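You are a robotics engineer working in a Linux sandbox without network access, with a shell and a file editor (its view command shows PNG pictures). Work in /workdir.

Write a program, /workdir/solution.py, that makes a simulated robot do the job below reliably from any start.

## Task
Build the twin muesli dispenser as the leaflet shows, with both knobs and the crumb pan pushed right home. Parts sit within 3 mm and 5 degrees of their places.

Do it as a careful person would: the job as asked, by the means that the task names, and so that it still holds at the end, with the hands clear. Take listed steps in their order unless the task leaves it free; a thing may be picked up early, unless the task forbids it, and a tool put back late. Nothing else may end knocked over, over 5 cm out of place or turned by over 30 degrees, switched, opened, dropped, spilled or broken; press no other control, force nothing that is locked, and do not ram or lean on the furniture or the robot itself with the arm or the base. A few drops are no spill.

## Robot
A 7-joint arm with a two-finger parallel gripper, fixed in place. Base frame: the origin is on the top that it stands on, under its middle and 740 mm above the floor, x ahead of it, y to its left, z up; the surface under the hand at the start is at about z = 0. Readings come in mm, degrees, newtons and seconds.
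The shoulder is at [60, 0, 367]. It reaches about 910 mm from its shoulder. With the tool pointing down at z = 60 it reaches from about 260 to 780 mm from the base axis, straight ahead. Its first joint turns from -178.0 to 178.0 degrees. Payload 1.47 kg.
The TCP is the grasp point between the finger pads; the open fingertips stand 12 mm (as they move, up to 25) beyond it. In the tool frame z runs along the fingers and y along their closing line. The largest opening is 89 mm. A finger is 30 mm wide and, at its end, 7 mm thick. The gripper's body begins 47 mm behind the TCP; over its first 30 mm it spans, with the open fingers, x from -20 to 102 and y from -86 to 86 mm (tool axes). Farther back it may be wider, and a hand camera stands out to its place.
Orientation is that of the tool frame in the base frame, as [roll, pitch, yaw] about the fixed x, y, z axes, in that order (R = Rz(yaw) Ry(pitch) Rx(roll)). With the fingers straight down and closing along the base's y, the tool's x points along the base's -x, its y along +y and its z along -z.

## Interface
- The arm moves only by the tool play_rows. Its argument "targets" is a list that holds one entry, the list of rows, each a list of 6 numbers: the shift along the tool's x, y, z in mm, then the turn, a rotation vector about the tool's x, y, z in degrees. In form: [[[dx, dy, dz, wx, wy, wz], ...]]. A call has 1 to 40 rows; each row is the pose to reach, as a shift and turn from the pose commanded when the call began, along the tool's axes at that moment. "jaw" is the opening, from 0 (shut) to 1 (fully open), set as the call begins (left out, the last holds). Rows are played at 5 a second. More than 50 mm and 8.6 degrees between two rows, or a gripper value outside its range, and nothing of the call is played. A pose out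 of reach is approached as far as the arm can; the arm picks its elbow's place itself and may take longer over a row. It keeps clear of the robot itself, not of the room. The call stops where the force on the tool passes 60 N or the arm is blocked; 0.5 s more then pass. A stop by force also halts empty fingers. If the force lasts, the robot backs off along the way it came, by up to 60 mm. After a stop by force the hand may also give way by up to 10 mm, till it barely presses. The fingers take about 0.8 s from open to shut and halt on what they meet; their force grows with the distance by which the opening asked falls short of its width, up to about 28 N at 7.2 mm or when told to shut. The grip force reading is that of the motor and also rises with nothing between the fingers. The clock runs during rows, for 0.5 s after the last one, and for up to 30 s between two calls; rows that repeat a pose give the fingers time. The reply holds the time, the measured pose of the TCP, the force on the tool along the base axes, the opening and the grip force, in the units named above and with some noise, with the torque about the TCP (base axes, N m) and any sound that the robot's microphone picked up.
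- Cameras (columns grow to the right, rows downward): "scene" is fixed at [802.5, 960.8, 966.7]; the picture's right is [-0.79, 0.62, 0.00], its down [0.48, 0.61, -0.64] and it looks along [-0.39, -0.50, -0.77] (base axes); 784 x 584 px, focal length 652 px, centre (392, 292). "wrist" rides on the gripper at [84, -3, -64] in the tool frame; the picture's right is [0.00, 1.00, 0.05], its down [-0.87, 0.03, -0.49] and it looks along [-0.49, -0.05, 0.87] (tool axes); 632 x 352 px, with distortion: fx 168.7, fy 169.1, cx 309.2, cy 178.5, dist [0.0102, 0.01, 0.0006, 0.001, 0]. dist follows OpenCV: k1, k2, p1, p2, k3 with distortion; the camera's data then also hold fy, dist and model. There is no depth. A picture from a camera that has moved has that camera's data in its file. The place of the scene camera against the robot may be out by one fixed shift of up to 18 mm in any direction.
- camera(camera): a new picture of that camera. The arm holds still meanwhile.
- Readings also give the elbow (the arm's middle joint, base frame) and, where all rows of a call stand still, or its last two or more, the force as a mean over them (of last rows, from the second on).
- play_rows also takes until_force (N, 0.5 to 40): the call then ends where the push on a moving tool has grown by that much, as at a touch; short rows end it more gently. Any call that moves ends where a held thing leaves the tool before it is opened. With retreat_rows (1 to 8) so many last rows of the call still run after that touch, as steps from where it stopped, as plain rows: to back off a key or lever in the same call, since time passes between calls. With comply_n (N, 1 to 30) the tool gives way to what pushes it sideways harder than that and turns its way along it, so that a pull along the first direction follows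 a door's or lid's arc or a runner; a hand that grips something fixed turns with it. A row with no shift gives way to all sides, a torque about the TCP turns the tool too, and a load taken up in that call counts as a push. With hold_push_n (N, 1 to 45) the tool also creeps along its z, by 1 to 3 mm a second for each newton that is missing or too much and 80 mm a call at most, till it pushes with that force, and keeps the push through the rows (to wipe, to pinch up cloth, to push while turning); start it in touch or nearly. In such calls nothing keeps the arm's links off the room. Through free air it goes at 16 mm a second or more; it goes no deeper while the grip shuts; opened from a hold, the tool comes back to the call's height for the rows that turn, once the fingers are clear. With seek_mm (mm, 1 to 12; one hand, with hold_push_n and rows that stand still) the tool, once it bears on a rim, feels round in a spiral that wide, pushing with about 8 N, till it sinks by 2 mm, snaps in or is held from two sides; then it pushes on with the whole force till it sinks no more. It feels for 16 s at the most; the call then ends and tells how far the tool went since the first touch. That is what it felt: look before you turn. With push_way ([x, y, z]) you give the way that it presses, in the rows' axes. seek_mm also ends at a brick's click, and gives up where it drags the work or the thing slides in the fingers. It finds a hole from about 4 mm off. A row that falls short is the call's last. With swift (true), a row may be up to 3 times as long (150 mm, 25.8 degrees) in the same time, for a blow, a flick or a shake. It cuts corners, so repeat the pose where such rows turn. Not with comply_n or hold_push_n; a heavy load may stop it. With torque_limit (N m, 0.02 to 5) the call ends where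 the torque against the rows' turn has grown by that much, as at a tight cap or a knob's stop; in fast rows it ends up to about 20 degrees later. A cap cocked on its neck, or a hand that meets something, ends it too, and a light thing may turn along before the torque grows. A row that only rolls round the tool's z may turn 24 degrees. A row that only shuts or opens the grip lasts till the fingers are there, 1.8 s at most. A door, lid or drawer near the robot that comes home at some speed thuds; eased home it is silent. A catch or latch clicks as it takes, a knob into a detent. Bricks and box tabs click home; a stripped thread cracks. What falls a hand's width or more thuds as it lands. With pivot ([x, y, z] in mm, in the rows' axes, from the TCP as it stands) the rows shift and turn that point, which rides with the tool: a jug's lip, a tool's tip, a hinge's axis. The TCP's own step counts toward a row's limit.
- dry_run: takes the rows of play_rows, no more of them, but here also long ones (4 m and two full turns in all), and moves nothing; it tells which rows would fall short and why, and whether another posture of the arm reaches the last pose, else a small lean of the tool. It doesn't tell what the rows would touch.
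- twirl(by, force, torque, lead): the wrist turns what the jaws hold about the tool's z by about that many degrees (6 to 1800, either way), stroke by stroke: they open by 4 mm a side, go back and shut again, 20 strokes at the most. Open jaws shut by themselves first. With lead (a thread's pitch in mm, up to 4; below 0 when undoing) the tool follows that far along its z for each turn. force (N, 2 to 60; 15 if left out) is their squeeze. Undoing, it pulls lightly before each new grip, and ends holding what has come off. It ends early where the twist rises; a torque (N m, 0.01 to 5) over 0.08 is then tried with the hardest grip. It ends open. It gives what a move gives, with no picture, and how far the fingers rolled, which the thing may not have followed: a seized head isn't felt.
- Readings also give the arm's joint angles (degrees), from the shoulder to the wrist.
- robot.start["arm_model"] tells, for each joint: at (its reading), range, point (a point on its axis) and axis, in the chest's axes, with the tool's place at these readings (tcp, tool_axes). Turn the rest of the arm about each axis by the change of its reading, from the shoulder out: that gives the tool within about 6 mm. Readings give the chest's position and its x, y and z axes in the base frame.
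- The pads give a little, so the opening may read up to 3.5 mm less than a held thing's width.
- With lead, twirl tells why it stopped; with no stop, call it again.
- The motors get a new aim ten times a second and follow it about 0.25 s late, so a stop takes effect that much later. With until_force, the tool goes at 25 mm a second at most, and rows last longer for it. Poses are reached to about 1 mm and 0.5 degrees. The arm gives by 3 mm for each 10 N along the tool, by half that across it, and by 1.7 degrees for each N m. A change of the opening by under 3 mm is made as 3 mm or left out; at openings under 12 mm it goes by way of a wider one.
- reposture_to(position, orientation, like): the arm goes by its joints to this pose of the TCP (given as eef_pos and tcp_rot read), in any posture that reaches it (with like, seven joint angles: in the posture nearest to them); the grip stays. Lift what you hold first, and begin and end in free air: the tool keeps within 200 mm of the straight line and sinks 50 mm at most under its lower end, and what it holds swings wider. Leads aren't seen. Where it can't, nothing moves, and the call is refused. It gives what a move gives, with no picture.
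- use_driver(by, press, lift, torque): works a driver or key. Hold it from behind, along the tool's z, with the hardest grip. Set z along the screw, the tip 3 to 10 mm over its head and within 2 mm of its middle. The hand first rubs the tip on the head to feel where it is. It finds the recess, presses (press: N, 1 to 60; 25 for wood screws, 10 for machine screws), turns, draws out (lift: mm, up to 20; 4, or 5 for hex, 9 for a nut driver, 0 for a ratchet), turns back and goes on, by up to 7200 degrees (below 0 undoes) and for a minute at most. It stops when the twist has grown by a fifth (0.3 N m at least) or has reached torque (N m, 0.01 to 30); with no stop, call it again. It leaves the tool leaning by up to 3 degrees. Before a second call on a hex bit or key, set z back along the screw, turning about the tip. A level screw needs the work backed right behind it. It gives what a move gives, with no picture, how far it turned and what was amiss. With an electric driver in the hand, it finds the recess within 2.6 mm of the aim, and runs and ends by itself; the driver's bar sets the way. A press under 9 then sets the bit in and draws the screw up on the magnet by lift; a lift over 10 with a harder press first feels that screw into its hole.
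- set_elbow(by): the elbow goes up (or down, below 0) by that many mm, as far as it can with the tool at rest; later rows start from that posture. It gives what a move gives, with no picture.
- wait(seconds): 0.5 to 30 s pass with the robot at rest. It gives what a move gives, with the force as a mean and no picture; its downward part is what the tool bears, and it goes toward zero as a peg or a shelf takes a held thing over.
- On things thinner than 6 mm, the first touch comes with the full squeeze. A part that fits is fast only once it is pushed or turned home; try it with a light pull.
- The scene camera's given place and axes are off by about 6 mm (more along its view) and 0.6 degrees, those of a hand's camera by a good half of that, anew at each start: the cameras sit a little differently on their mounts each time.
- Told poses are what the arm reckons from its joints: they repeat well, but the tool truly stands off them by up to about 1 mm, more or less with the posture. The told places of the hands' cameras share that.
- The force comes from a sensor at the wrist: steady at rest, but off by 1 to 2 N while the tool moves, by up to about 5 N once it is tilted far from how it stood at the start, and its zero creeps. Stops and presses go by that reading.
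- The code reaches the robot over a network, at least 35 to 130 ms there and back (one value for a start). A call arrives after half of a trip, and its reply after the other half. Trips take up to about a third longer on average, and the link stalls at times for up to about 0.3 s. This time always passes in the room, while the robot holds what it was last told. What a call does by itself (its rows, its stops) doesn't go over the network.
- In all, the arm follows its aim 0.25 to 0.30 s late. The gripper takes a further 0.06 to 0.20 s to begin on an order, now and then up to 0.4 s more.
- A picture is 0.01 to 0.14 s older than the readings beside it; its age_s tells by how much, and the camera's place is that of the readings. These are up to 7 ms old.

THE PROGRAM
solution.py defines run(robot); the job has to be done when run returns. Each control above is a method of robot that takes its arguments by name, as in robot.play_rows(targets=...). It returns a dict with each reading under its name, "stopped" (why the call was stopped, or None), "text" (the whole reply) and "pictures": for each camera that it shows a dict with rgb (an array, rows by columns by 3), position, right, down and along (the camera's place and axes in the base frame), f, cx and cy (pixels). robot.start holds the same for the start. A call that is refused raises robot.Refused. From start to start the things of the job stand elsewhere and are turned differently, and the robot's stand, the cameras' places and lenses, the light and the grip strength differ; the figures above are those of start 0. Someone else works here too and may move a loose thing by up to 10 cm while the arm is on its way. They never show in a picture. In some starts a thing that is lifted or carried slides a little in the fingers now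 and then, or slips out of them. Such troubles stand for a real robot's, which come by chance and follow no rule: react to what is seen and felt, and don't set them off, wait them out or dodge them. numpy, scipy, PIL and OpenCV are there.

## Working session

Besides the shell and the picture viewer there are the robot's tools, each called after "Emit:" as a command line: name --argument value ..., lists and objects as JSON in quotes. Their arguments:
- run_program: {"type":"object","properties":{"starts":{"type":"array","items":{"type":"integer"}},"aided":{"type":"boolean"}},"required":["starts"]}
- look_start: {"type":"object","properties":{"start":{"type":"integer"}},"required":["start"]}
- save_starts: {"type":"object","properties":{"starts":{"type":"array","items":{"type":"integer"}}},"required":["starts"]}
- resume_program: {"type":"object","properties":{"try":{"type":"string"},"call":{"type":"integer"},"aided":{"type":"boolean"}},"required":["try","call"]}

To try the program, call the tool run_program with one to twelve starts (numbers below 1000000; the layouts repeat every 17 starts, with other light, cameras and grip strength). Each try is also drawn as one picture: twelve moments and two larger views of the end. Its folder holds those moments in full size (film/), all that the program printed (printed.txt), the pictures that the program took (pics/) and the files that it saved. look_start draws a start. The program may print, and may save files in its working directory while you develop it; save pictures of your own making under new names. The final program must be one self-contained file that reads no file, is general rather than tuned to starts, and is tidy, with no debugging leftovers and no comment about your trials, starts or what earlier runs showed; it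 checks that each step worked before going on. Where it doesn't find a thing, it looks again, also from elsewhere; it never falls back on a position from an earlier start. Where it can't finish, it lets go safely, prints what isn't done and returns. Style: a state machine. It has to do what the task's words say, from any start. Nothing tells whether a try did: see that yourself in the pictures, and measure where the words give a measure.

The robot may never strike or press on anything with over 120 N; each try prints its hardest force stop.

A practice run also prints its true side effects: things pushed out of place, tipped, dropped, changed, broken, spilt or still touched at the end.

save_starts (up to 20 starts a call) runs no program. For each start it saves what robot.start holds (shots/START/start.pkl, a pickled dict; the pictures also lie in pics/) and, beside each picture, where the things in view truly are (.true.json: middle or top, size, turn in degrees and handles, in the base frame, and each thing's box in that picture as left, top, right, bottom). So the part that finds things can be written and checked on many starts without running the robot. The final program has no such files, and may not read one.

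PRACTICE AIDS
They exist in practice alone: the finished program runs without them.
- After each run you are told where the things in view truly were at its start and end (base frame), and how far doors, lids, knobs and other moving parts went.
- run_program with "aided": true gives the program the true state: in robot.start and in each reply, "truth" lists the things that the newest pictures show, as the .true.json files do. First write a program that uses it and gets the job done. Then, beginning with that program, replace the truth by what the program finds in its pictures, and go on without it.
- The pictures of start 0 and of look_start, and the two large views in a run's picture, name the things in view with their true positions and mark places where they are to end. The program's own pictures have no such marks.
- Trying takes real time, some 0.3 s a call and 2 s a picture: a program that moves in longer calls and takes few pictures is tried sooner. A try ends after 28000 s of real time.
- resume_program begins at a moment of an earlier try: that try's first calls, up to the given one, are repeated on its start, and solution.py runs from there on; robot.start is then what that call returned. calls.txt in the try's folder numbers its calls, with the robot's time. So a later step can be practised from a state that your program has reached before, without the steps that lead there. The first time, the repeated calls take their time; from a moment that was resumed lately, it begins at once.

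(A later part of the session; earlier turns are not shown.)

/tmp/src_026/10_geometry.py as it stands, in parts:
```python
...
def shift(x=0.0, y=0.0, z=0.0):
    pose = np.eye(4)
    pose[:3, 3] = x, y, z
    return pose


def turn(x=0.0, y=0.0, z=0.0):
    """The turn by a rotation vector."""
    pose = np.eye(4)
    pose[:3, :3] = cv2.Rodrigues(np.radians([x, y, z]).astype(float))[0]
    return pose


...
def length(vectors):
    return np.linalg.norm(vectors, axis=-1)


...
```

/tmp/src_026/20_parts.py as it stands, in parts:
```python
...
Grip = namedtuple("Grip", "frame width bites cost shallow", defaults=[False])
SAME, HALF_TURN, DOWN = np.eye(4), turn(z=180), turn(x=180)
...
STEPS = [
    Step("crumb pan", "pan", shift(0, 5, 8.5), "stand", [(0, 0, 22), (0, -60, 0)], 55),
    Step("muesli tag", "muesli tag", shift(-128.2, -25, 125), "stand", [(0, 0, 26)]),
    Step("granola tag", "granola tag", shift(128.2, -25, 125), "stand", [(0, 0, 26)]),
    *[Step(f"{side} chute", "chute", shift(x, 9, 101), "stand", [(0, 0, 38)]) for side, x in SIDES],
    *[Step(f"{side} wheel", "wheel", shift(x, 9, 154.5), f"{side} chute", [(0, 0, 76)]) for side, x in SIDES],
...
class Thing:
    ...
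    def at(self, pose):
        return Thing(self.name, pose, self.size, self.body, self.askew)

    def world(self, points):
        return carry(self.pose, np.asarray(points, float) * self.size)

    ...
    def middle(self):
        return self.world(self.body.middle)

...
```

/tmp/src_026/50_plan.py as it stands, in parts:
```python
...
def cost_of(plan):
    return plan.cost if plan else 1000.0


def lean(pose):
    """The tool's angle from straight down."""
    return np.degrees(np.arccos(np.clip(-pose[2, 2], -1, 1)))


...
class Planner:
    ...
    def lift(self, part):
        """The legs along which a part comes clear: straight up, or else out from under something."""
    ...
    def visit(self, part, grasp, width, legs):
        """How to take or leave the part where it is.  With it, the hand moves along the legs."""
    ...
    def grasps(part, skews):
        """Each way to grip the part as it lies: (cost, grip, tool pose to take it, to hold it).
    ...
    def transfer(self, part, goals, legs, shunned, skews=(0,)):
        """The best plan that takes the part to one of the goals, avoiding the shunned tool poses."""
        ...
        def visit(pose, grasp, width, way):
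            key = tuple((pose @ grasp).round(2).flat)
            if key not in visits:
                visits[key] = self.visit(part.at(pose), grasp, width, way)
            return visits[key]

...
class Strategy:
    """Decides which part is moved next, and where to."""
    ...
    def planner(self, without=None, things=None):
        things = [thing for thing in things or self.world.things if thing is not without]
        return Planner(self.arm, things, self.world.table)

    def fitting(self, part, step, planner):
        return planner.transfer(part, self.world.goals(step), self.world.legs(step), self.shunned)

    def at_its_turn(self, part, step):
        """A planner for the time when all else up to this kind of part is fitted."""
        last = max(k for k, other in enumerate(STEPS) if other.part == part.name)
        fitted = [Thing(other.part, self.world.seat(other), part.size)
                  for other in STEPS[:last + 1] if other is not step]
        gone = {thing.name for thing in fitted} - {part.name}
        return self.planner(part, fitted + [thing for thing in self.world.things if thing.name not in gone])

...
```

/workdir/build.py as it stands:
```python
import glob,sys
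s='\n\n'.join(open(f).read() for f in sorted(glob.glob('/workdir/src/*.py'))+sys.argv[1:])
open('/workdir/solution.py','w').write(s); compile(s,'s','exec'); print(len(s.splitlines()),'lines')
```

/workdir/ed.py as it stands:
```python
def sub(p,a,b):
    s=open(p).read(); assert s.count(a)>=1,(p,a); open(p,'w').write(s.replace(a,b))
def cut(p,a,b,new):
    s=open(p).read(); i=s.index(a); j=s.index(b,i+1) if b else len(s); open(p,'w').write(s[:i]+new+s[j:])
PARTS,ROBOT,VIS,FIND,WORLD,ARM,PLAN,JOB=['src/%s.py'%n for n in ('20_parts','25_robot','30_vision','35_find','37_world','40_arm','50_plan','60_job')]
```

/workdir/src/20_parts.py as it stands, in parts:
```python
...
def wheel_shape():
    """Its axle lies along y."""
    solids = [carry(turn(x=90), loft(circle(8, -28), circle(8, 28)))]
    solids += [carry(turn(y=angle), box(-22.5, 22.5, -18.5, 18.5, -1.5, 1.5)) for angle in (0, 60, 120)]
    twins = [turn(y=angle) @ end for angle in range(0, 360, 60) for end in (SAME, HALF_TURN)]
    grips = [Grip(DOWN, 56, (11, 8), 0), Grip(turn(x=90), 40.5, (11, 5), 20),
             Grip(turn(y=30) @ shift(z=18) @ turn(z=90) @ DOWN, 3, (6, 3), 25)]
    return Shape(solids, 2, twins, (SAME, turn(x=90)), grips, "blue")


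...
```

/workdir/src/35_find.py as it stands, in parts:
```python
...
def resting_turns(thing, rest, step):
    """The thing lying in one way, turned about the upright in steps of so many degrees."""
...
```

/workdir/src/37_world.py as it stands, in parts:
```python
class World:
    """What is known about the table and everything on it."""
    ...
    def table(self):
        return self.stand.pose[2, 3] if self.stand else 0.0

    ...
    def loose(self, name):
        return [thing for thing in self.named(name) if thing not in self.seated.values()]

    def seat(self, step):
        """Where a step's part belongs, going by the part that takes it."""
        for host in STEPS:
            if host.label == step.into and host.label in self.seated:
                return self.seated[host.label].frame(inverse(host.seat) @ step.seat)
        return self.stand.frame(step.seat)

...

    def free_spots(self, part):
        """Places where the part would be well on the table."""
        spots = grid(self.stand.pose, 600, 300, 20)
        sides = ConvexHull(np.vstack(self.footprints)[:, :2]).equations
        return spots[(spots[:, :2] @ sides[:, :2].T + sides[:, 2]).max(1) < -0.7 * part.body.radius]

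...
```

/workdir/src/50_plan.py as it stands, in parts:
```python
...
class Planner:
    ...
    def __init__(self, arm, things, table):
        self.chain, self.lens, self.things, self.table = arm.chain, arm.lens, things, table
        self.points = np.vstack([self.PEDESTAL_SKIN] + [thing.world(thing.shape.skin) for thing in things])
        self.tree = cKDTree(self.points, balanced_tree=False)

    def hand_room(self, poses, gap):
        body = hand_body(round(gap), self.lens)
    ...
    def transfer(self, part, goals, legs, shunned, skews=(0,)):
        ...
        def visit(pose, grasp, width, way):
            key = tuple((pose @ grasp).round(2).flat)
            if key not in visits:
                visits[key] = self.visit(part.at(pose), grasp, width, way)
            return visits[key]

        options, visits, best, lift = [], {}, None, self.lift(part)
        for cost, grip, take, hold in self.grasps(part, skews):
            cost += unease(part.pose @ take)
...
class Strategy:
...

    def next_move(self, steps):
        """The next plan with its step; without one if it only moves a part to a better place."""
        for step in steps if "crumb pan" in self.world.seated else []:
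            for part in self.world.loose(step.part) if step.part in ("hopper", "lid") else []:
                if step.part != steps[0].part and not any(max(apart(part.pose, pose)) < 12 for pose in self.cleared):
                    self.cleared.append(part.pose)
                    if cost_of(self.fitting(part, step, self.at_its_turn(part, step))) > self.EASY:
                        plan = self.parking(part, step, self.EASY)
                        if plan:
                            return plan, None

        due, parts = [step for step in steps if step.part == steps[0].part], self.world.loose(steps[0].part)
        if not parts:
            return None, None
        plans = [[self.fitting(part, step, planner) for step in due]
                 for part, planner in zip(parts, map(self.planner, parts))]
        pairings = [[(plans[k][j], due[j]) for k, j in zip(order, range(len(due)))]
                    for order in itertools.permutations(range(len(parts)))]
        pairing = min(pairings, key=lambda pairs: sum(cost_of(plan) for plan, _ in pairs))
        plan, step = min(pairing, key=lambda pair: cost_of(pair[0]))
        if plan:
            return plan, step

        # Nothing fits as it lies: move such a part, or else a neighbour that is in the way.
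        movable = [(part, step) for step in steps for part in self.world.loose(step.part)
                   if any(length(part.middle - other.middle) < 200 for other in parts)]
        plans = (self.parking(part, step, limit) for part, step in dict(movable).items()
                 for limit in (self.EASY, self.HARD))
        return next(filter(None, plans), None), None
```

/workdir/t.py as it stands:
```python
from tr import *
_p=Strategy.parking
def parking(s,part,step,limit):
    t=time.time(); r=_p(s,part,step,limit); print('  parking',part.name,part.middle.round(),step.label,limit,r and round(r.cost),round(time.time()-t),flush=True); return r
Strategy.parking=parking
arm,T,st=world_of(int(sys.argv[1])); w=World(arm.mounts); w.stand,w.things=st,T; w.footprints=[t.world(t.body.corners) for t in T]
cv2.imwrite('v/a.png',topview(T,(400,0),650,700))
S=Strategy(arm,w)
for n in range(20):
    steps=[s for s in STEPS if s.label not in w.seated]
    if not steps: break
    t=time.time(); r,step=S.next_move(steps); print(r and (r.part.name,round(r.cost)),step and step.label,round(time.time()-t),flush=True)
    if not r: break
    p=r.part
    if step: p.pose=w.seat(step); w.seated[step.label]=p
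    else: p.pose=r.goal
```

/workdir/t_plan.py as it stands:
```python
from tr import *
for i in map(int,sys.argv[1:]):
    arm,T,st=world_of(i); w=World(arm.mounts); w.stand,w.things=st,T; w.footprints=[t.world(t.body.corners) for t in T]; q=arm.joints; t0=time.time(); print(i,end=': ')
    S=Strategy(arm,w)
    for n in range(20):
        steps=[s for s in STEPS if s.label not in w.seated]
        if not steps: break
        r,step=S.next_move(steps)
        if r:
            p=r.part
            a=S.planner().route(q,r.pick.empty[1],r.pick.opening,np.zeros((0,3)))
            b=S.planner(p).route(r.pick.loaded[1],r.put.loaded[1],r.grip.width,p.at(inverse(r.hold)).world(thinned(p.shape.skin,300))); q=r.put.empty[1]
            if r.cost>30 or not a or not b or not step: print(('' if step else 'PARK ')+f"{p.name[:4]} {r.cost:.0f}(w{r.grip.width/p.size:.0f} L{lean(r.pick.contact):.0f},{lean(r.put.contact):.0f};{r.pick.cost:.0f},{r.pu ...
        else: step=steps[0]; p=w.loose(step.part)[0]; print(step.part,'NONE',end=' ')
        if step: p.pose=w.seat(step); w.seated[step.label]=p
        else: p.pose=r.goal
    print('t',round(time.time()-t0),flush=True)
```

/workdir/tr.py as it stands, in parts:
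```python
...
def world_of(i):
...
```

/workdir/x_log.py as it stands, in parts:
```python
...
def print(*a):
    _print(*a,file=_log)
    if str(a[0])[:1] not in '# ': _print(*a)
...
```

```bash
cd /workdir; export OMP_NUM_THREADS=1 OPENBLAS_NUM_THREADS=1; diff /tmp/src_022/50_plan.py src/50_plan.py | head -120; cat > t2.py <<'E'
from tr import *
arm,T,st=world_of(int(sys.argv[1])); w=World(arm.mounts); w.stand,w.things=st,T; w.footprints=[t.world(t.body.corners) for t in T]
S=Strategy(arm,w)
for step in STEPS[:5]+[STEPS[6]]*int(sys.argv[2]):
    p=min(w.loose(step.part),key=lambda t:t.middle[1]); p.pose=w.seat(step); w.seated[step.label]=p
step=STEPS[5]; p=w.loose('wheel')[0]; P=S.planner(p)
t=time.time()
for cost,grip,take,hold in P.grasps(p,(0,-15,15)):
    c=p.pose@take
    legs=P.lift(p); v=P.visit(p,take,grip.width,legs)
    if v: print(cost,round(grip.width),'lean',round(lean(c)),c[:3,2],round(v.cost))
print(time.time()-t)
E
python3 t2.py 14 1 | head -40
```

```text
13c13
< Plan = namedtuple("Plan", "cost part goal width take hold pick put")
---
> Plan = namedtuple("Plan", "cost part goal grip take hold pick put")
138a139,142
>     def viewpoint(self, pose):
>         """The same for the open hand at one pose."""
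>         return self.posture(pose, [([pose], 1)], WIDEST)
> 
188c192
<         """Each way to grip the part as it lies: (cost, width, tool pose to take it, to hold it).
---
>         """Each way to grip the part as it lies: (cost, grip, tool pose to take it, to hold it).
196,197c200,202
<             frame, width = part.at(twin).frame(grip.frame) @ turn(y=angle) @ flip, grip.width * part.size
<             if lean(part.pose @ frame) < 65:
---
>             frame = part.at(twin).frame(grip.frame) @ turn(y=angle) @ shift(x=12 * grip.shallow * np.sign(angle)) @ flip
>             if lean(part.pose @ frame) < 65 and not (grip.shallow and skew):
>                 grip = grip._replace(width=grip.width * part.size)
199c204
<                     depth = shift(z=bite * part.size - fingertip(width))
---
>                     depth = shift(z=bite * part.size - fingertip(grip.width))
201c206
<                     found[tuple(take.round(2).flat)] = grip.cost + 8 * rank + 2 * abs(skew), width, take, frame @ depth
---
>                     found[tuple(take.round(2).flat)] = grip.cost + 8 * rank + 2 * abs(skew), grip, take, frame @ depth
217c222
<         for cost, width, take, hold in self.grasps(part, skews):
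---
>         for cost, grip, take, hold in self.grasps(part, skews):
222,223c227,228
<                     options.append((cost + unease(goal @ hold) + blind, goal, width, take, hold))
<         for cost, goal, width, take, hold in sorted(options, key=lambda option: option[0]):
---
>                     options.append((cost + unease(goal @ hold) + blind, goal, grip, take, hold))
>         for cost, goal, grip, take, hold in sorted(options, key=lambda option: option[0]):
226,227c231,232
<             pick = visit(part.pose, take, width, lift)
<             put = cost + cost_of(pick) < cost_of(best) and visit(goal, hold, width, legs)
---
>             pick = visit(part.pose, take, grip.width, lift)
>             put = cost + cost_of(pick) < cost_of(best) and visit(goal, hold, grip.width, legs)
229c234
<                 best = Plan(cost + pick.cost + put.cost, part, goal, width, take, hold, pick, put)
---
>                 best = Plan(cost + pick.cost + put.cost, part, goal, grip, take, hold, pick, put)
257c262
<         for side, distance, roll in itertools.product(range(0, 360, 30), (170, 250), (0, 90, -90, 180)):
---
>         for side, distance, roll in itertools.product(range(0, 360, 30), (170, 250, 320), (0, 90, -90, 180)):
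260c265,266
<             if (self.room(carry(pose, hand_skin(round(WIDEST), self.lens)), 40) > 35
---
>             hand = carry(pose, hand_skin(round(WIDEST), self.lens))
>             if (hand[:, 2].min() > self.table + OVER_ALL and self.room(hand, 40) > 35
262c268
<                 cost, ends = self.posture(pose, [([pose], 1)], WIDEST)
---
>                 cost, ends = self.viewpoint(pose)
277c283
<     EASY = 45
---
>     EASY, HARD = 68, 160  # costs of plans
299,300c305,306
<     def parking(self, part, step):
<         """A plan that sets the part down where it can be gripped well for its step."""
---
>     def parking(self, part, step, limit):
>         """A plan that sets the part down where its step will cost less than the limit."""
306,307d311
<         lying = max(part.shape.rests, key=lambda rest: max(
<             rest[2, :3] @ (part.pose @ twin)[2, :3] for twin in part.shape.twins))
313,319c317,323
<             goals = []
<             for rest in part.shape.rests[:1] + [lying] * (lying is not part.shape.rests[0]):
<                 for pose in resting_turns(part, rest, 45):
<                     parked = part.at(shift(*spot) @ pose)
<                     if cost_of(self.fitting(parked, step, later)) < 1.5 * self.EASY:
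<                         goals += [parked.pose @ twin for twin in part.shape.twins]
<             best = now.transfer(part, goals, self.world.legs(None), self.shunned, (0, -15, 15))
---
>             for rest in part.shape.rests:
>                 parked = [part.at(shift(*spot) @ pose) for pose in resting_turns(part, rest, 45)]
>                 goals = [thing.pose @ twin for thing in parked
>                          if cost_of(self.fitting(thing, step, later)) < limit for twin in part.shape.twins]
>                 best = now.transfer(part, goals, self.world.legs(None), self.shunned, (0, -15, 15))
>                 if best:
>                     break
328,329c332,333
<                     if cost_of(self.fitting(part, step, self.at_its_turn(part, step))) > 1.5 * self.EASY:
<                         plan = self.parking(part, step)
---
>                     if cost_of(self.fitting(part, step, self.at_its_turn(part, step))) > self.EASY:
>                         plan = self.parking(part, step, self.EASY)
348c352,353
<         plans = (self.parking(part, step) for part, step in dict(movable).items())
---
>         plans = (self.parking(part, step, limit) for part, step in dict(movable).items()
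>                  for limit in (self.EASY, self.HARD))
58 42 lean 31 [ 0.41 -0.32 -0.85] 12
58 42 lean 31 [ 0.41 -0.32 -0.85] 13
15.623997926712036
```

```bash
cd /workdir; export OMP_NUM_THREADS=1 OPENBLAS_NUM_THREADS=1; python3 - <<'E'
from ed import *
sub(PLAN,'''        self.tree = cKDTree(self.points, balanced_tree=False)
''','''        self.tree = cKDTree(self.points, balanced_tree=False)
        self.visits = {}  # those that have been worked out so far
''')
sub(PLAN,'''            key = tuple((pose @ grasp).round(2).flat)
            if key not in visits:
                visits[key] = self.visit(part.at(pose), grasp, width, way)
            return visits[key]

        options, visits, best, lift = [], {}, None, self.lift(part)
''','''            key = tuple(np.concatenate([pose @ grasp, part.at(pose).middle, way], axis=None).round(2))
            if key not in self.visits:
                self.visits[key] = self.visit(part.at(pose), grasp, width, way)
            return self.visits[key]

        options, best, lift = [], None, self.lift(part)
''')
E
cat > t3.py <<'E'
import cProfile,pstats,sys
sys.argv=['t.py','14']
pr=cProfile.Profile(); pr.enable()
import signal
def h(*a): raise KeyboardInterrupt
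signal.signal(signal.SIGALRM,h); signal.alarm(330)
try: exec(open('t.py').read())
except KeyboardInterrupt: pass
pr.disable(); pstats.Stats(pr).sort_stats('cumtime').print_stats('workdir',14)
E
python3 t3.py | cut -c1-150
```

```text
('pan', 9) crumb pan 1
('muesli tag', 10) muesli tag 9
('granola tag', 1) granola tag 0
('chute', 4) right chute 5
('chute', 25) left chute 3
('wheel', 40) right wheel 6
  parking wheel [362. 331.  17.] left wheel 68 None 123
  parking wheel [362. 331.  17.] left wheel 160 None 122
  parking hopper [427. 463.  83.] right hopper 68 None 0
  parking hopper [427. 463.  83.] right hopper 160 None 0
  parking lid [529. 257.  12.] right lid 68 0 4
('lid', 0) None 252
         190715921 function calls (190700949 primitive calls) in 329.997 seconds

   Ordered by: cumulative time
   List reduced from 2399 to 135 due to restriction <'workdir'>
   List reduced from 135 to 14 due to restriction <14>

   ncalls  tottime  percall  cumtime  percall filename:lineno(function)
        8    0.002    0.000  606.495   75.812 /workdir/src/50_plan.py:327(next_move)
       95    0.034    0.000  331.919    3.494 /workdir/src/50_plan.py:295(fitting)
      113    1.850    0.016  328.475    2.907 /workdir/src/50_plan.py:210(transfer)
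   153610    1.087    0.000  317.909    0.002 /workdir/src/50_plan.py:216(visit)
    17056    0.478    0.000  308.557    0.018 /workdir/src/50_plan.py:165(visit)
        7    0.000    0.000  296.025   42.289 /workdir/src/50_plan.py:353(<genexpr>)
        6    0.048    0.008  296.013   49.335 /workdir/src/50_plan.py:306(parking)
    19813    9.498    0.000  140.907    0.007 /workdir/src/50_plan.py:55(hand_room)
    50973   30.476    0.001  132.531    0.003 /workdir/src/50_plan.py:25(hand_room)
    98114   24.682    0.000  116.546    0.001 /workdir/src/25_robot.py:76(solve)
    19487    0.425    0.000   88.212    0.005 /workdir/src/25_robot.py:94(postures)
     2431    0.113    0.000   54.704    0.023 /workdir/src/50_plan.py:121(posture)
     9780    0.208    0.000   32.505    0.003 /workdir/src/25_robot.py:106(follow)
   572195   25.352    0.000   31.762    0.000 /workdir/src/25_robot.py:64(place)
```

```bash
cd /workdir; export OMP_NUM_THREADS=1 OPENBLAS_NUM_THREADS=1; python3 - <<'E'
from ed import *
sub(PARTS,'''    grips = [Grip(DOWN, 56, (11, 8), 0), Grip(turn(x=90), 40.5, (11, 5), 20),
             Grip(turn(y=30) @ shift(z=18) @ turn(z=90) @ DOWN, 3, (6, 3), 25)]
''','''    grips = [Grip(DOWN, 56, (11, 8), 0), Grip(turn(x=90), 40.5, (11,), 15), Grip(turn(z=90) @ DOWN, 45, (11,), 20)]
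''')
cut(PLAN,'    def parking(','    def next_move','''    def parking_spots(self, part, planner):
        """Some spots where the part, lying as it does, has room and is easy to reach."""
        radius = length((part.world(part.body.corners) - part.middle)[:, :2]).max()
        spots = self.world.free_spots(radius)
        room = np.minimum(cKDTree(planner.points[:, :2]).query(spots[:, :2])[0] - radius, 90)
        worth = room - np.abs(length((spots - self.arm.chain.shoulder)[:, :2]) - 430) / 4
        chosen = []
        for k in np.argsort(-worth):
            if room[k] > 12 and all(length(spots[k] - spot) > 90 for spot in chosen):
                chosen.append(spots[k])
        return chosen[:4]

    def parking(self, part, step, limits):
        """A plan that sets the part down where its step will cost less than the first limit that can be met."""
        now, later = self.planner(part), self.at_its_turn(part, step)
        for limit, rest in itertools.product(limits, part.shape.rests):
            for spot in self.parking_spots(part.at(rest), now):
                parked = [part.at(shift(*spot) @ pose) for pose in resting_turns(part, rest, 45)]
                goals = [thing.pose @ twin for thing in parked
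                         if cost_of(self.fitting(thing, step, later)) < limit for twin in part.shape.twins]
                plan = now.transfer(part, goals, self.world.legs(None), self.shunned, (0, -15, 15))
                if plan:
                    return plan
        return None

''')
sub(PLAN,"plan = self.parking(part, step, self.EASY)","plan = self.parking(part, step, [self.EASY])")
sub(PLAN,'''        plans = (self.parking(part, step, limit) for part, step in dict(movable).items()
                 for limit in (self.EASY, self.HARD))
''','''        plans = (self.parking(part, step, [self.EASY, self.HARD]) for part, step in dict(movable).items())
''')
sub(WORLD,'''    def free_spots(self, part):
        """Places where the part would be well on the table."""''','''    def free_spots(self, radius):
        """Places where a thing of this radius would be well on the table."""''')
sub(WORLD,"< -0.7 * part.body.radius]","< -0.8 * radius]")
E
(timeout 570 python3 t_plan.py 14 4 0 3 > a.txt 2>&1 &  timeout 570 python3 t_plan.py 8 13 1 16 > b.txt 2>&1; wait); cat a.txt b.txt
```

```text
14: whee 40(w56 L15,15;4,16 j5 10) [12] PARK whee 109(w45 L45,45;47,9 j5 -63) [21] knob 52(w31 L0,0;3,11 j5 -0) [11] t 53
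4: PARK lid 25(w22 L30,30;0,2 j5 -1) [11] PARK whee 87(w56 L21,15;34,2 j5 24) [12] PARK knob 31(w32 L15,15;19,0 j5 11) [13] knob 54(w32 L0,0;7,17 j5 -14) [22] hopp 58(w3 L60,30;7,2 j5 -7) [22] t 60
0: PARK lid 25(w22 L30,30;1,1 j5 -5) [11] chut 38(w56 L30,30;20,3 j5 -25) [33] whee 42(w56 L15,15;7,16 j5 25) [22] t 45
3: chut 41(w56 L30,30;21,5 j5 -24) [23] PARK whee 33(w45 L15,15;1,1 j5 -5) [21] t 43
8: PARK lid 51(w22 L45,45;5,4 j5 -64) [12] PARK whee 38(w45 L15,15;10,4 j5 -31) [33] PARK hopp 55(w49 L15,0;2,1 j5 2) [12] hopp 61(w3 L45,45;6,3 j5 -32) [13] t 92
13: PARK hopp 21(w39 L0,0;0,1 j5 -0) [11] chut 49(w3 L15,15;23,3 j5 38) [23] whee 44(w56 L15,15;7,17 j5 41) [22] hopp 51(w3 L45,45;5,2 j5 -43) [22] t 58
1: PARK lid 53(w22 L45,45;7,4 j5 52) [13] knob 37(w32 L21,21;4,8 j5 10) [11] t 50
16: PARK lid 30(w22 L30,30;1,5 j5 -7) [13] chut 40(w56 L30,30;14,3 j5 -16) [12] whee 81(w56 L15,15;59,18 j5 169) [22] t 27
```

```bash
cd /workdir; python3 build.py x_log.py
```

```text
2217 lines
```

Emit:
run_program --starts '[42,37,48,40,43,44]' --aided true

```text
start 42: the program ran to its end; ended at 1341 s after 838 calls; force stops 0; side effects: none; picture: runs/026_start42/film.png
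truly, at the start (base frame, mm): crumb pan middle [598.0, -23.0, 10.0], turned 40.0 degrees; muesli tag middle [277.0, -396.0, 20.0], turned 11.0 degrees; chute middle [295.0, 153.0, 38.0], turned -62.0 degrees; paddle wheel middle [259.0, -75.0, 12.0], turned 25.0 degrees; portion knob middle [449.0, -245.0, 14.0], turned 79.0 degrees; hopper middle [144.0, -306.0, 65.0], turned -44.0 degrees; hopper lid middle [694.0, 140.0, 8.0], turned -129.0 degrees; granola tag middle [472.0, -189.0, 20.0], turned 78.0 degrees; chute middle [507.0, 397.0, 38.0], turned -161.0 degrees; paddle wheel middle [618.0, 289.0, 12.0], turned 35.0 degrees; portion knob middle [223.0, -397.0, 14.0], turned 12.0 degrees; hopper middle [634.0, 499.0, 34.0], turned -133.0 degrees; hopper lid middle [839.0, 296.0, 8.0], turned 81.0 degrees; parts rest middle [458.0, -208.0, 3.0], turned 79.0 degrees; dispenser stand middle [449.0, 90.0, 59.0], turned 53.0 degrees; hopper holder middle [218.0, -205.0, 3.0], turned 47.0 degrees
truly, at the end (base frame, mm): crumb pan middle [445.0, 92.0, 20.0], turned 53.0 degrees; muesli tag middle [393.0, -26.0, 137.0], turned 53.0 degrees; chute middle [401.0, 42.0, 138.0], turned -127.0 degrees; paddle wheel middle [480.0, 150.0, 144.0], turned -126.0 degrees; portion knob middle [413.0, 34.0, 144.0], turned 53.0 degrees; hopper middle [481.0, 150.0, 243.0], turned -126.0 degrees; hopper lid middle [482.0, 151.0, 326.0], turned -126.0 degrees; granola tag middle [543.0, 178.0, 137.0], turned 54.0 degrees; chute middle [481.0, 150.0, 138.0], turned -126.0 degrees; paddle wheel middle [400.0, 43.0, 144.0], turned 53.0 degrees; portion knob middle [493.0, 140.0, 144.0], turned 54.0 degrees; hopper middle [402.0, 42.0, 243.0], turned 53.0 degrees; hopper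 lid middle [403.0, 42.0, 326.0], turned -127.0 degrees; dispenser stand middle [450.0, 90.0, 59.0], turned 53.0 degrees
APPROACH: something has been moved
APPROACH: the hopper is not where it was
APPROACH: the hopper is not where it was
The dispenser is built.
END crumb pan[-1.4,0.3,2.0;0,0] granola tag[0.4,2.5,0.5;1,3] left chute[-1.1,1.8,1.0;0,0] right chute[0,2.1,1.0;1,0] left wheel[-0.9,3.2,0.7;0,0] right wheel[-0.6,2.9,0.7;1,0] left knob[-0.3,2.1,0.7;0,1] right hopper[0,2.1,0.6;1,0] left lid[0.1,0.2,2.2;0,0] right lid[1.4,1.9,2.2;1,0] mem 930

start 37: the program ran to its end; ended at 990 s after 773 calls; force stops 0; side effects: none; picture: runs/026_start37/film.png
truly, at the start (base frame, mm): crumb pan middle [421.0, 220.0, 8.0], turned -73.0 degrees; muesli tag middle [401.0, 502.0, 19.0], turned -81.0 degrees; chute middle [201.0, -33.0, 37.0], turned 56.0 degrees; paddle wheel middle [324.0, -42.0, 11.0], turned 99.0 degrees; portion knob middle [528.0, -169.0, 12.0], turned -156.0 degrees; hopper middle [321.0, -186.0, 74.0], turned 132.0 degrees; hopper lid middle [498.0, 23.0, 7.0], turned -52.0 degrees; granola tag middle [470.0, -191.0, 19.0], turned 38.0 degrees; chute middle [71.0, 462.0, 37.0], turned -64.0 degrees; paddle wheel middle [367.0, 370.0, 11.0], turned 98.0 degrees; portion knob middle [409.0, 447.0, 12.0], turned 109.0 degrees; hopper middle [87.0, 658.0, 65.0], turned -44.0 degrees; hopper lid middle [320.0, 661.0, 7.0], turned 156.0 degrees; dispenser stand middle [252.0, 207.0, 59.0], turned 102.0 degrees; parts rest middle [492.0, -182.0, 2.0], turned -158.0 degrees; hopper holder middle [321.0, -186.0, 2.0], turned 132.0 degrees
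truly, at the end (base frame, mm): crumb pan middle [248.0, 208.0, 18.0], turned 102.0 degrees; muesli tag middle [301.0, 88.0, 138.0], turned -78.0 degrees; chute middle [229.0, 272.0, 138.0], turned 102.0 degrees; paddle wheel middle [255.0, 139.0, 145.0], turned 102.0 degrees; portion knob middle [244.0, 275.0, 145.0], turned 102.0 degrees; hopper middle [257.0, 140.0, 246.0], turned 101.0 degrees; hopper lid middle [229.0, 272.0, 330.0], turned -78.0 degrees; granola tag middle [249.0, 338.0, 138.0], turned 102.0 degrees; chute middle [257.0, 140.0, 138.0], turned -78.0 degrees; paddle wheel middle [228.0, 272.0, 145.0], turned 102.0 degrees; portion knob middle [271.0, 143.0, 145.0], turned 102.0 degrees; hopper middle [230.0, 272.0, 246.0], turned -78.0 degrees; hopper lid middle [257.0, 141.0, 330.0], turned 101.0 degrees
The dispenser is built.
END muesli tag[0.7,2.5,0.1;0,3] granola tag[0.1,2.3,0.1;0,6] left wheel[0,3.2,0.1;0,0] right wheel[-0.1,2.4,0.1;0,0] left lid[1.5,0.8,1.4;-1,0] mem 892

start 48: the program ran to its end; ended at 964 s after 723 calls; force stops 0; side effects: none; picture: runs/026_start48/film.png
truly, at the start (base frame, mm): crumb pan middle [479.0, 16.0, 16.0], turned 89.0 degrees; muesli tag middle [360.0, -341.0, 27.0], turned 84.0 degrees; chute middle [226.0, -139.0, 46.0], turned 40.0 degrees; paddle wheel middle [307.0, -125.0, 18.0], turned 87.0 degrees; portion knob middle [424.0, -224.0, 20.0], turned 80.0 degrees; hopper middle [219.0, -316.0, 75.0], turned -131.0 degrees; hopper lid middle [529.0, 257.0, 14.0], turned 58.0 degrees; granola tag middle [484.0, -155.0, 27.0], turned -114.0 degrees; chute middle [287.0, 391.0, 46.0], turned -52.0 degrees; paddle wheel middle [362.0, 331.0, 18.0], turned 74.0 degrees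; portion knob middle [389.0, -278.0, 20.0], turned -96.0 degrees; hopper middle [427.0, 463.0, 84.0], turned -93.0 degrees; hopper lid middle [617.0, 520.0, 14.0], turned 170.0 degrees; dispenser stand middle [306.0, 94.0, 68.0], turned 76.0 degrees; parts rest middle [444.0, -173.0, 9.0], turned 77.0 degrees
truly, at the end (base frame, mm): crumb pan middle [301.0, 95.0, 26.0], turned 76.0 degrees; muesli tag middle [298.0, -40.0, 150.0], turned -104.0 degrees; chute middle [280.0, 29.0, 151.0], turned 76.0 degrees; paddle wheel middle [312.0, 165.0, 158.0], turned -104.0 degrees; portion knob middle [295.0, 25.0, 158.0], turned 76.0 degrees; hopper middle [280.0, 29.0, 262.0], turned -104.0 degrees; hopper lid middle [314.0, 165.0, 349.0], turned 76.0 degrees; granola tag middle [361.0, 217.0, 150.0], turned -104.0 degrees; chute middle [314.0, 165.0, 151.0], turned 76.0 degrees; paddle wheel middle [278.0, 29.0, 158.0], turned 76.0 degrees; portion knob middle [328.0, 161.0, 158.0], turned 76.0 degrees; hopper middle [314.0, 165.0, 262.0], turned -104.0 degrees; hopper lid middle [279.0, 29.0, 349.0], turned 76.0 degrees
The dispenser is built.
END granola tag[0.1,2.1,0.4;0,3] left wheel[-0.5,2.0,1.1;0,0] right wheel[0.1,2.0,1.1;0,0] left lid[0.7,1.2,1.9;0,0] mem 874

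start 40: the program ran to its end; ended at 916 s after 689 calls; force stops 0; side effects: none; picture: runs/026_start40/film.png
truly, at the start (base frame, mm): crumb pan middle [479.0, 184.0, 18.0], turned 90.0 degrees; muesli tag middle [527.0, -10.0, 29.0], turned -98.0 degrees; chute middle [209.0, -14.0, 49.0], turned 88.0 degrees; paddle wheel middle [337.0, -40.0, 20.0], turned 64.0 degrees; portion knob middle [477.0, -73.0, 22.0], turned 81.0 degrees; hopper middle [234.0, -163.0, 78.0], turned -60.0 degrees; hopper lid middle [468.0, 448.0, 16.0], turned -95.0 degrees; granola tag middle [451.0, -227.0, 29.0], turned -134.0 degrees; chute middle [136.0, 340.0, 49.0], turned -9.0 degrees; paddle wheel middle [347.0, 434.0, 20.0], turned 90.0 degrees; portion knob middle [381.0, -290.0, 22.0], turned 135.0 degrees; hopper middle [323.0, 690.0, 78.0], turned -76.0 degrees; hopper lid middle [465.0, 641.0, 16.0], turned 174.0 degrees; leaflet middle [25.0, 553.0, 123.0], turned 83.0 degrees; dispenser stand middle [297.0, 198.0, 72.0], turned 84.0 degrees
truly, at the end (base frame, mm): crumb pan middle [292.0, 198.0, 28.0], turned 84.0 degrees; muesli tag middle [309.0, 58.0, 157.0], turned -96.0 degrees; chute middle [279.0, 126.0, 157.0], turned 84.0 degrees; paddle wheel middle [277.0, 126.0, 165.0], turned 84.0 degrees; portion knob middle [310.0, 269.0, 164.0], turned 84.0 degrees; hopper middle [279.0, 125.0, 273.0], turned -96.0 degrees; hopper lid middle [295.0, 272.0, 363.0], turned -96.0 degrees; granola tag middle [336.0, 333.0, 157.0], turned -96.0 degrees; chute middle [294.0, 271.0, 157.0], turned -96.0 degrees; paddle wheel middle [293.0, 271.0, 165.0], turned 84.0 degrees; portion knob middle [295.0, 124.0, 164.0], turned 84.0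 degrees; hopper middle [295.0, 272.0, 273.0], turned -95.0 degrees; hopper lid middle [279.0, 126.0, 363.0], turned 84.0 degrees
The dispenser is built.
END left wheel[-0.7,3.2,0.8;0,0] mem 735

start 43: the program ran to its end; ended at 871 s after 685 calls; force stops 0; side effects: none; picture: runs/026_start43/film.png
truly, at the start (base frame, mm): crumb pan middle [559.0, 6.0, 17.0], turned 67.0 degrees; muesli tag middle [493.0, -138.0, 27.0], turned -130.0 degrees; chute middle [240.0, 60.0, 45.0], turned 62.0 degrees; paddle wheel middle [257.0, -65.0, 19.0], turned 61.0 degrees; portion knob middle [454.0, -183.0, 21.0], turned 58.0 degrees; hopper middle [104.0, -219.0, 81.0], turned -88.0 degrees; hopper lid middle [268.0, -374.0, 15.0], turned -129.0 degrees; granola tag middle [739.0, 192.0, 27.0], turned -122.0 degrees; chute middle [323.0, 212.0, 45.0], turned -150.0 degrees; paddle wheel middle [570.0, 260.0, 19.0], turned 71.0 degrees; portion knob middle [677.0, 150.0, 21.0], turned 72.0 degrees; hopper middle [430.0, 347.0, 72.0], turned -123.0 degrees; hopper lid middle [786.0, 394.0, 15.0], turned -166.0 degrees; leaflet middle [362.0, 579.0, 143.0], turned 58.0 degrees; dispenser stand middle [404.0, 87.0, 66.0], turned 59.0 degrees; hopper holder middle [581.0, 370.0, 11.0], turned 65.0 degrees
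truly, at the end (base frame, mm): crumb pan middle [399.0, 90.0, 27.0], turned 59.0 degrees; muesli tag middle [358.0, -30.0, 143.0], turned -121.0 degrees; chute middle [360.0, 36.0, 143.0], turned 59.0 degrees; paddle wheel middle [426.0, 149.0, 150.0], turned -121.0 degrees; portion knob middle [372.0, 28.0, 150.0], turned 59.0 degrees; hopper middle [360.0, 35.0, 248.0], turned -121.0 degrees; hopper lid middle [427.0, 150.0, 329.0], turned -121.0 degrees; granola tag middle [487.0, 183.0, 143.0], turned -121.0 degrees; chute middle [428.0, 149.0, 143.0], turned -121.0 degrees; paddle wheel middle [359.0, 36.0, 150.0], turned 59.0 degrees; portion knob middle [440.0, 141.0, 150.0], turned 59.0 degrees; hopper middle [427.0, 150.0, 248.0], turned -121.0 degrees; hopper lid middle [360.0, 35.0, 329.0], turned 59.0 degrees; dispenser stand middle [403.0, 88.0, 66.0], turned 59.0 degrees
The dispenser is built.
END muesli tag[-0.1,2.3,0.4;0,5] left wheel[-1.3,2.3,0.6;0,0] right wheel[-1.8,2.8,0.6;0,0] left knob[-1.5,1.6,0.6;0,1] right hopper[-0.4,2.5,0.7;0,0] left lid[-1.6,1.0,1.2;0,0] right lid[-0.4,2.5,1.2;0,0] mem 902

start 44: the program ran to its end; ended at 924 s after 723 calls; force stops 0; side effects: none; picture: runs/026_start44/film.png
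truly, at the start (base frame, mm): crumb pan middle [448.0, -126.0, 18.0], turned 63.0 degrees; muesli tag middle [621.0, 38.0, 29.0], turned -145.0 degrees; chute middle [138.0, -219.0, 48.0], turned 0.0 degrees; paddle wheel middle [229.0, -226.0, 20.0], turned 67.0 degrees; portion knob middle [547.0, 227.0, 22.0], turned -4.0 degrees; hopper middle [17.0, -271.0, 85.0], turned 72.0 degrees; hopper lid middle [234.0, -406.0, 16.0], turned -7.0 degrees; granola tag middle [614.0, 211.0, 29.0], turned 177.0 degrees; chute middle [350.0, 258.0, 48.0], turned -27.0 degrees; paddle wheel middle [496.0, 154.0, 20.0], turned 37.0 degrees; portion knob middle [537.0, 24.0, 22.0], turned 55.0 degrees; hopper middle [446.0, 409.0, 76.0], turned 164.0 degrees; hopper lid middle [330.0, -283.0, 16.0], turned -119.0 degrees; hopper holder middle [17.0, -271.0, 11.0], turned 72.0 degrees
truly, at the end (base frame, mm): crumb pan middle [289.0, -19.0, 28.0], turned 60.0 degrees; muesli tag middle [248.0, -147.0, 152.0], turned -120.0 degrees; chute middle [250.0, -75.0, 152.0], turned 60.0 degrees; paddle wheel middle [249.0, -74.0, 159.0], turned 60.0 degrees; portion knob middle [263.0, -83.0, 159.0], turned 60.0 degrees; hopper middle [321.0, 45.0, 263.0], turned -120.0 degrees; hopper lid middle [251.0, -75.0, 350.0], turned 59.0 degrees; granola tag middle [382.0, 82.0, 152.0], turned 60.0 degrees; chute middle [320.0, 45.0, 152.0], turned 60.0 degrees; paddle wheel middle [319.0, 45.0, 159.0], turned 60.0 degrees; portion knob middle [334.0, 37.0, 159.0], turned 60.0 degrees; hopper middle [250.0, -75.0, 263.0], turned -121.0 degrees; hopper lid middle [321.0, 44.0, 350.0], turned -120.0 degrees
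The dispenser is built.
END muesli tag[-0.2,2.4,0.5;0,4] granola tag[0.7,3.0,0.5;0,4] left chute[0.8,2.1,0;0,0] right chute[-0.6,2.6,0;0,0] left wheel[1.1,3.5,0.3;0,0] right wheel[-1.1,3.5,0.3;0,0] left knob[0.5,2.3,0.3;0,1] left hopper[0.8,2.1,0.2;-1,0] left lid[1.3,1.3,1.6;-1,0] right lid[-0.9,1.3,1.6;0,0] mem 796
```

```bash
cd /workdir; ls start0 start0/pics runs/026_start37 runs/026_start37/film; cat start0/pics/*scene*.json | head -c 1500; echo; cat runs/026_start37/log.txt | sed -n 1,40p | cut -c1-220
```

```text
runs/026_start37:
calls.txt
film
film.png
log.pkl
log.txt
pics
printed.txt
solution.py

runs/026_start37/film:
00_0s.png
01_108s.png
02_223s.png
03_437s.png
04_544s.png
05_628s.png
06_721s.png
07_777s.png
08_834s.png
09_918s.png
10_964s.png
11_990s.png

start0:
pics

start0/pics:
000_scene.json
000_scene.png
000_wrist.json
000_wrist.png
{"position": [802.5, 960.8, 966.7], "right": [-0.7852, 0.6192, 0.0], "down": [0.4775, 0.6055, -0.6367], "along": [-0.3943, -0.5, -0.7711], "f": 651.5, "cx": 392.0, "cy": 292.0, "age_s": 0.025}
#42 survey>SEAR   cpu7
#64 search>CHOO hopper:1mm|47 hopper:1mm|45 missing []  cpu129
#64 choose>APPR == crumb pan cost 12 w4 lean 0,0 
#77 approach>GRAS  pan[0.6,-0.4,-0.2|60] pan[0,-0.1,-0.1|58] pan[-0.2,-0.3,0.3|59]
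#80 grasp>CARR gap 3.9 
#88 carry>INSE  held[0,-1.3,-0.1|49] stand[0.1,0.5,-0.2|67] held[0,-0.6,0|54] stand[0,0,0|21]
#125 insert>RELE off -1.4,-0.3,2.1 creep(9.1 Fmax 0.3,0.3,2.8) creep(7.7 Fmax 1.4,0.4,4.2) creep(7.8 Fmax 0.2,0.3,3.4) creep(7.8 Fmax 0.6,0.4,3.2) creep(2.1 Fmax 0.8,0.4,2.6)
#129 release>PUSH  
#154 push>CHEC  stand[-0.1,0.4,0.3|60] creep(2.6 Fmax 0.9,4.3,0.3)
#156 check>CHOO  stand[0.1,-0.3,-0.2|69] seated[0.3,-1.2,2.6,2.1,-0.5,0.1|55]
#156 choose>APPR == muesli tag cost 8 w4 lean 0,0 
#168 approach>GRAS  mues[0.2,0,-0.5|47] mues[-0.6,0.2,-0.1|63] mues[-0.3,0,0.2|51]
#171 grasp>CARR gap 3.9 
#178 carry>INSE  held[0,4.8,0|62] stand[0.2,-0.5,0.1|75] held[0,-0.4,-0.3|61] stand[0,0.1,0.1|69]
    #193 play_rows stopped in row 3: it sank and bears again, or is held from two sides;  {'the tool went since the first touch': [-0.6, 0.3, 0.0]} F [0.5, 0.3, 0.5]
#198 insert>RELE off 0.8,-0.1,4.9 creep(4.8 Fmax 0.5,1.1,4.0) SEEK(-0.6,0.2,0) creep(4.7 Fmax 0.9,1.3,6.1)
#202 release>CHEC  
#210 check>CHOO  stand[0,-0.3,-0.1|75] seated[1.0,-0.8,11,0.8,0.7,2.7|48] seated[0.9,1.0,0.7,-1.9,-0.2,-1.0|65]
#210 choose>APPR == granola tag cost 1 w4 lean 0,0 
#222 approach>GRAS  gran[-0.4,0.2,-1.3|53] gran[0.1,0.1,-0.4|67] gran[-0.3,0,0.1|59]
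#225 grasp>CARR gap 3.9 
#232 carry>INSE  held[0,0.1,-0.1|64] stand[-0.3,0.2,0|69] held[0,0.5,0.1|62] stand[-0.3,0.1,0|67]
    #245 play_rows  {'the tool went since the first touch': [-0.1, 0.5, 0.4]} F [0.8, -1.3, 4.1]
#250 insert>RELE off 0.9,-1.2,5.5 creep(5.0 Fmax 0.4,0.7,3.2) SEEK(-0.1,0.5,0.4) creep(5.4 Fmax 0.7,0.6,4.6)
#254 release>CHEC  
#256 check>CHOO  stand[1.3,-1.0,-0.1|71] seated[0.1,0.4,-0.1,-0.4,0.1,0.5|55]
#256 choose>APPR == left chute cost 10 w56 lean 0,0  cpu6
#268 approach>GRAS  chut[-0.1,0.3,-0.3|77] chut[0,0,-0.5|68] chut[-0.3,0.4,-0.5|67]
#271 grasp>CARR gap 56.1 
#277 carry>INSE  held[0,-0.2,-0.3|69] stand[0.6,0,0.1|73] held[0,0.1,-0.3|69] stand[0,0,0|74]
#296 insert>RELE off 0,-0.2,0.2 creep(0.2 Fmax 0.5,1.6,3.3)
#300 release>CHEC  
#302 check>CHOO  stand[0.1,0.1,-0.1|75] seated[-0.3,1.2,-1.2,0.9,0.4,0.3|72]
#302 choose>APPR == right chute cost 44 w56 lean 30,30 
#318 approach>GRAS  chut[0,0.6,-1.2|70] chut[0,0.3,0.4|68] chut[0,0.1,-0.4|66]
#321 grasp>CARR gap 56.1 
#332 carry>INSE  held[-0.9,1.5,0.2|63] stand[-0.1,-0.3,0|67] held[0.3,-0.6,-0.1|63] stand[-0.7,-0.7,0.2|64]
#351 insert>RELE off 0.4,0.3,-1.5 creep(-1.5 Fmax 1.6,0.4,3.3)
#355 release>CHEC  
#357 check>CHOO  stand[0.6,1.0,-0.2|62] seated[-0.2,-0.3,-0.4,0.1,0.6,0.5|72]
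```

View /workdir/runs/026_start37/film.png

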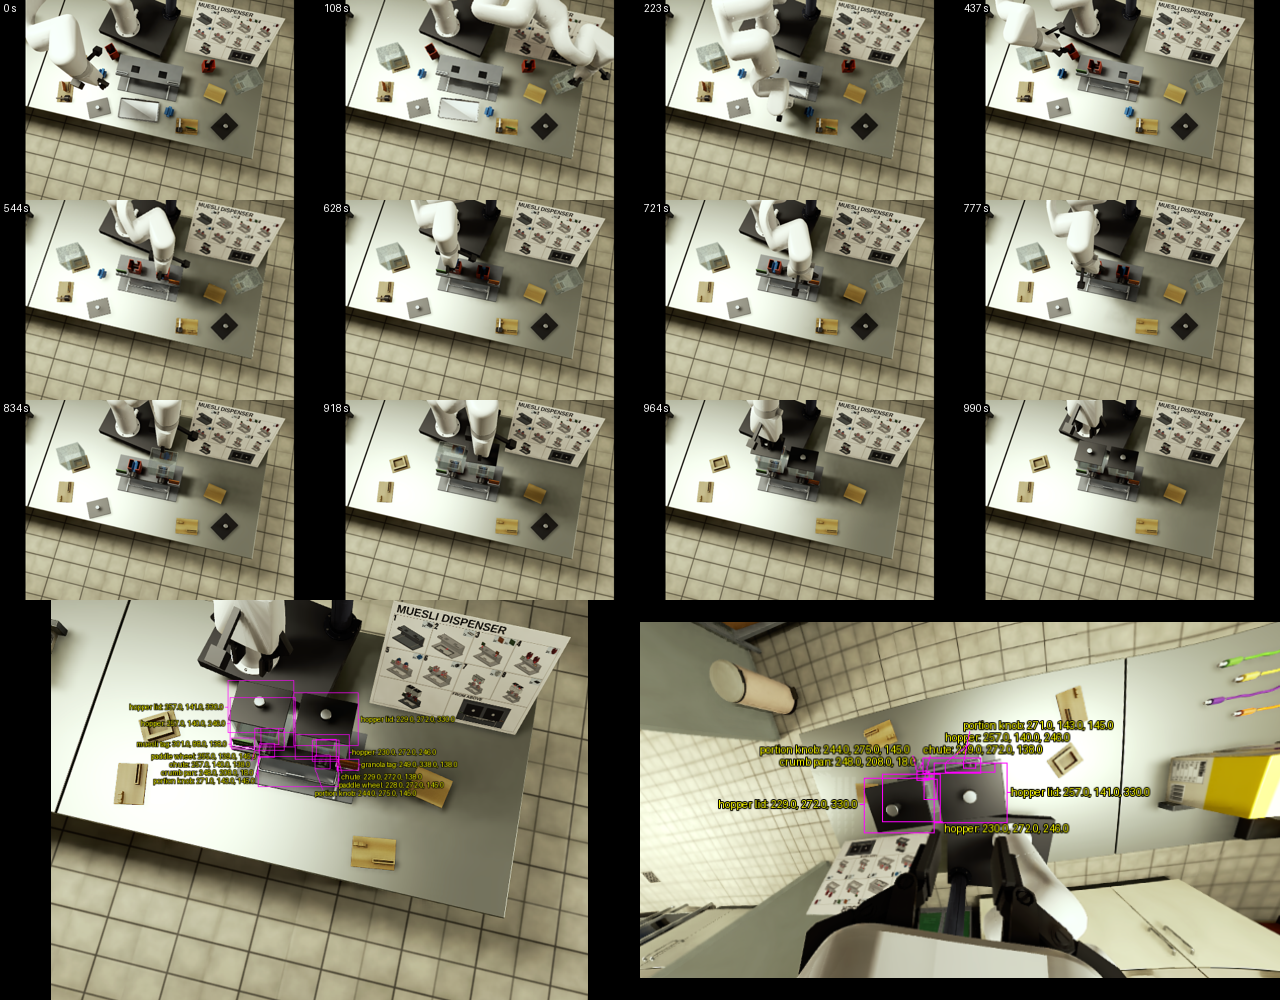

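```bash
cd /workdir; export OMP_NUM_THREADS=1; cat t_end.py; for r in runs/026_*; do echo $r; grep -A7 '== .* tag' $r/log.txt | grep -E 'insert|carry' | sed -e 's/stand\[[^]]*\]//g' | cut -c1-200; done; python3 t_end.py "muesli tag,granola tag" runs/026_* 2>&1 | cut -c1-260
```

```text
from rp import *
def hist(run,keys):
    R=Replay(run); last={}
    out={k:[] for k in keys}
    for n,x in R.shots.items():
        T=x['truth'] or []; st=[t for t in T if 'stand' in t['name']]
        if not st or not x['things']: continue
        w,_=R.world(n); S=shift(*st[0]['centre']-w.stand.middle)@w.stand.pose
        for s in STEPS:
            if s.label not in keys: continue
            m=Thing(s.part,w.stand.at(S).frame(s.seat),w.stand.size).middle
            for t in T:
                if NAMES.get(t['name'],t['name'])==s.part and length(m-t['centre'])<9:
                    k=(tuple(t['centre']),t['tilt'],tuple(st[0]['centre']))
                    if last.get(s.label)!=k: out[s.label].append(f"{n}{x['state'][:3]}-{(x['step'] or '')[:1]}{(x['step'] or ' ').split(' ')[1][:3]}:{((t['centre']-m)@S[:3,:3])[1]:.1f},{t['tilt']}°")
                    last[s.label]=k
    for k,o in out.items(): print(run,k,*o)
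if __name__=='__main__':
    for r in sys.argv[2:]: hist(r,[s.label for s in STEPS if any(k in s.label for k in sys.argv[1].split(','))])
runs/026_start37
#178 carry>INSE  held[0,4.8,0|62]  held[0,-0.4,-0.3|61] 
#198 insert>RELE off 0.8,-0.1,4.9 creep(4.8 Fmax 0.5,1.1,4.0) SEEK(-0.6,0.2,0) creep(4.7 Fmax 0.9,1.3,6.1)
#232 carry>INSE  held[0,0.1,-0.1|64]  held[0,0.5,0.1|62] 
#250 insert>RELE off 0.9,-1.2,5.5 creep(5.0 Fmax 0.4,0.7,3.2) SEEK(-0.1,0.5,0.4) creep(5.4 Fmax 0.7,0.6,4.6)
runs/026_start40
#150 carry>INSE  held[0,-0.7,0.4|50]  held[0,-0.3,0.9|50] 
#170 insert>RELE off -0.1,-0.2,-0.2 creep(-0.4 Fmax 0.4,1.3,2.8)
#195 carry>INSE  held[1.2,-1.6,7.0|38]  held[0,0.2,-0.1|49] 
#214 insert>RELE off 4.1,-0.5,3.5 creep(11 Fmax 0.5,0.5,3.5) SEEK(1.5,1.1,-7.5) creep(3.7 Fmax 1.9,1.3,4.9)
runs/026_start42
#234 carry>INSE  held[0,-2.6,0.3|59]  held[0,0.3,0.2|55] 
#255 insert>RELE off -0.1,0.1,1.7 creep(1.5 Fmax 0.6,0.5,3.3)
#282 carry>INSE  held[0,-1.9,0.2|63]  held[0,-0.8,0.3|56] 
#304 insert>RELE off 1.3,-1.0,1.9 creep(13 Fmax 0.9,0.7,3.7) SEEK(0.8,0,-11)
runs/026_start43
#134 carry>INSE  held[0,0.4,0.2|68]  held[0,0,-0.2|67] 
#156 insert>RELE off -0.3,-0.4,0.3 creep(0.1 Fmax 1.0,0.8,5.9)
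#182 carry>INSE  held[0,0.3,0.4|65]  held[0,-0.2,0.1|66] 
#204 insert>RELE off 0.6,0.3,-0.2 creep(-0.3 Fmax 0.5,0.3,2.8)
runs/026_start44
#140 carry>INSE  held[0,-0.9,0|67]  held[0,-0.1,-0.1|63] 
#159 insert>RELE off 0.1,-0.6,-0.2 creep(-0.3 Fmax 0.7,0.5,2.7)
#188 carry>INSE  held[0,-0.3,0.3|68]  held[0,0.4,0.1|72] 
#212 insert>RELE off -0.2,-0.1,0.2 creep(0.1 Fmax 0.5,0.5,5.7)
runs/026_start48
#142 carry>INSE  held[0,-0.8,0.1|65]  held[0,-1.1,0.1|62] 
#161 insert>RELE off 0.6,-0.2,-0.5 creep(-0.4 Fmax 0.2,0.9,3.1)
#189 carry>INSE  held[0,0.2,0.1|66]  held[0,1.0,0.3|63] 
#212 insert>RELE off 0.1,0.4,0.8 creep(0.7 Fmax 2.2,0.4,3.0)
runs/026_start37 muesli tag 201rel-mtag:2.8,3° 253rel-gtag:2.6,3°
runs/026_start37 granola tag 253rel-gtag:2.3,6°
runs/026_start40 muesli tag 173rel-mtag:2.4,2° 217rel-gtag:1.6,0°
runs/026_start40 granola tag 217rel-gtag:1.8,1° 262rel-rchu:1.1,0°
runs/026_start42 muesli tag 258rel-mtag:1.9,3° 307rel-gtag:1.2,0° 605rel-lkno:1.2,0°
runs/026_start42 granola tag 307rel-gtag:1.6,1° 309che-gtag:0.8,1° 310che-gtag:1.6,1° 313app-rchu:0.7,1° 353rel-rchu:1.3,0° 558rel-rkno:3.0,3°
runs/026_start43 muesli tag 159rel-mtag:2.4,4° 504rel-rkno:1.5,5°
runs/026_start43 granola tag 207rel-gtag:2.8,1° 209che-gtag:1.9,1° 210che-gtag:1.4,0° 213app-rchu:1.8,1° 249rel-rchu:0.8,0° 504rel-rkno:1.7,0°
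runs/026_start44 muesli tag 162rel-mtag:2.1,4°
runs/026_start44 granola tag 215rel-gtag:2.8,4°
runs/026_start48 muesli tag 164rel-mtag:1.9,3° 215rel-gtag:1.3,0°
runs/026_start48 granola tag 215rel-gtag:2.1,3°
```

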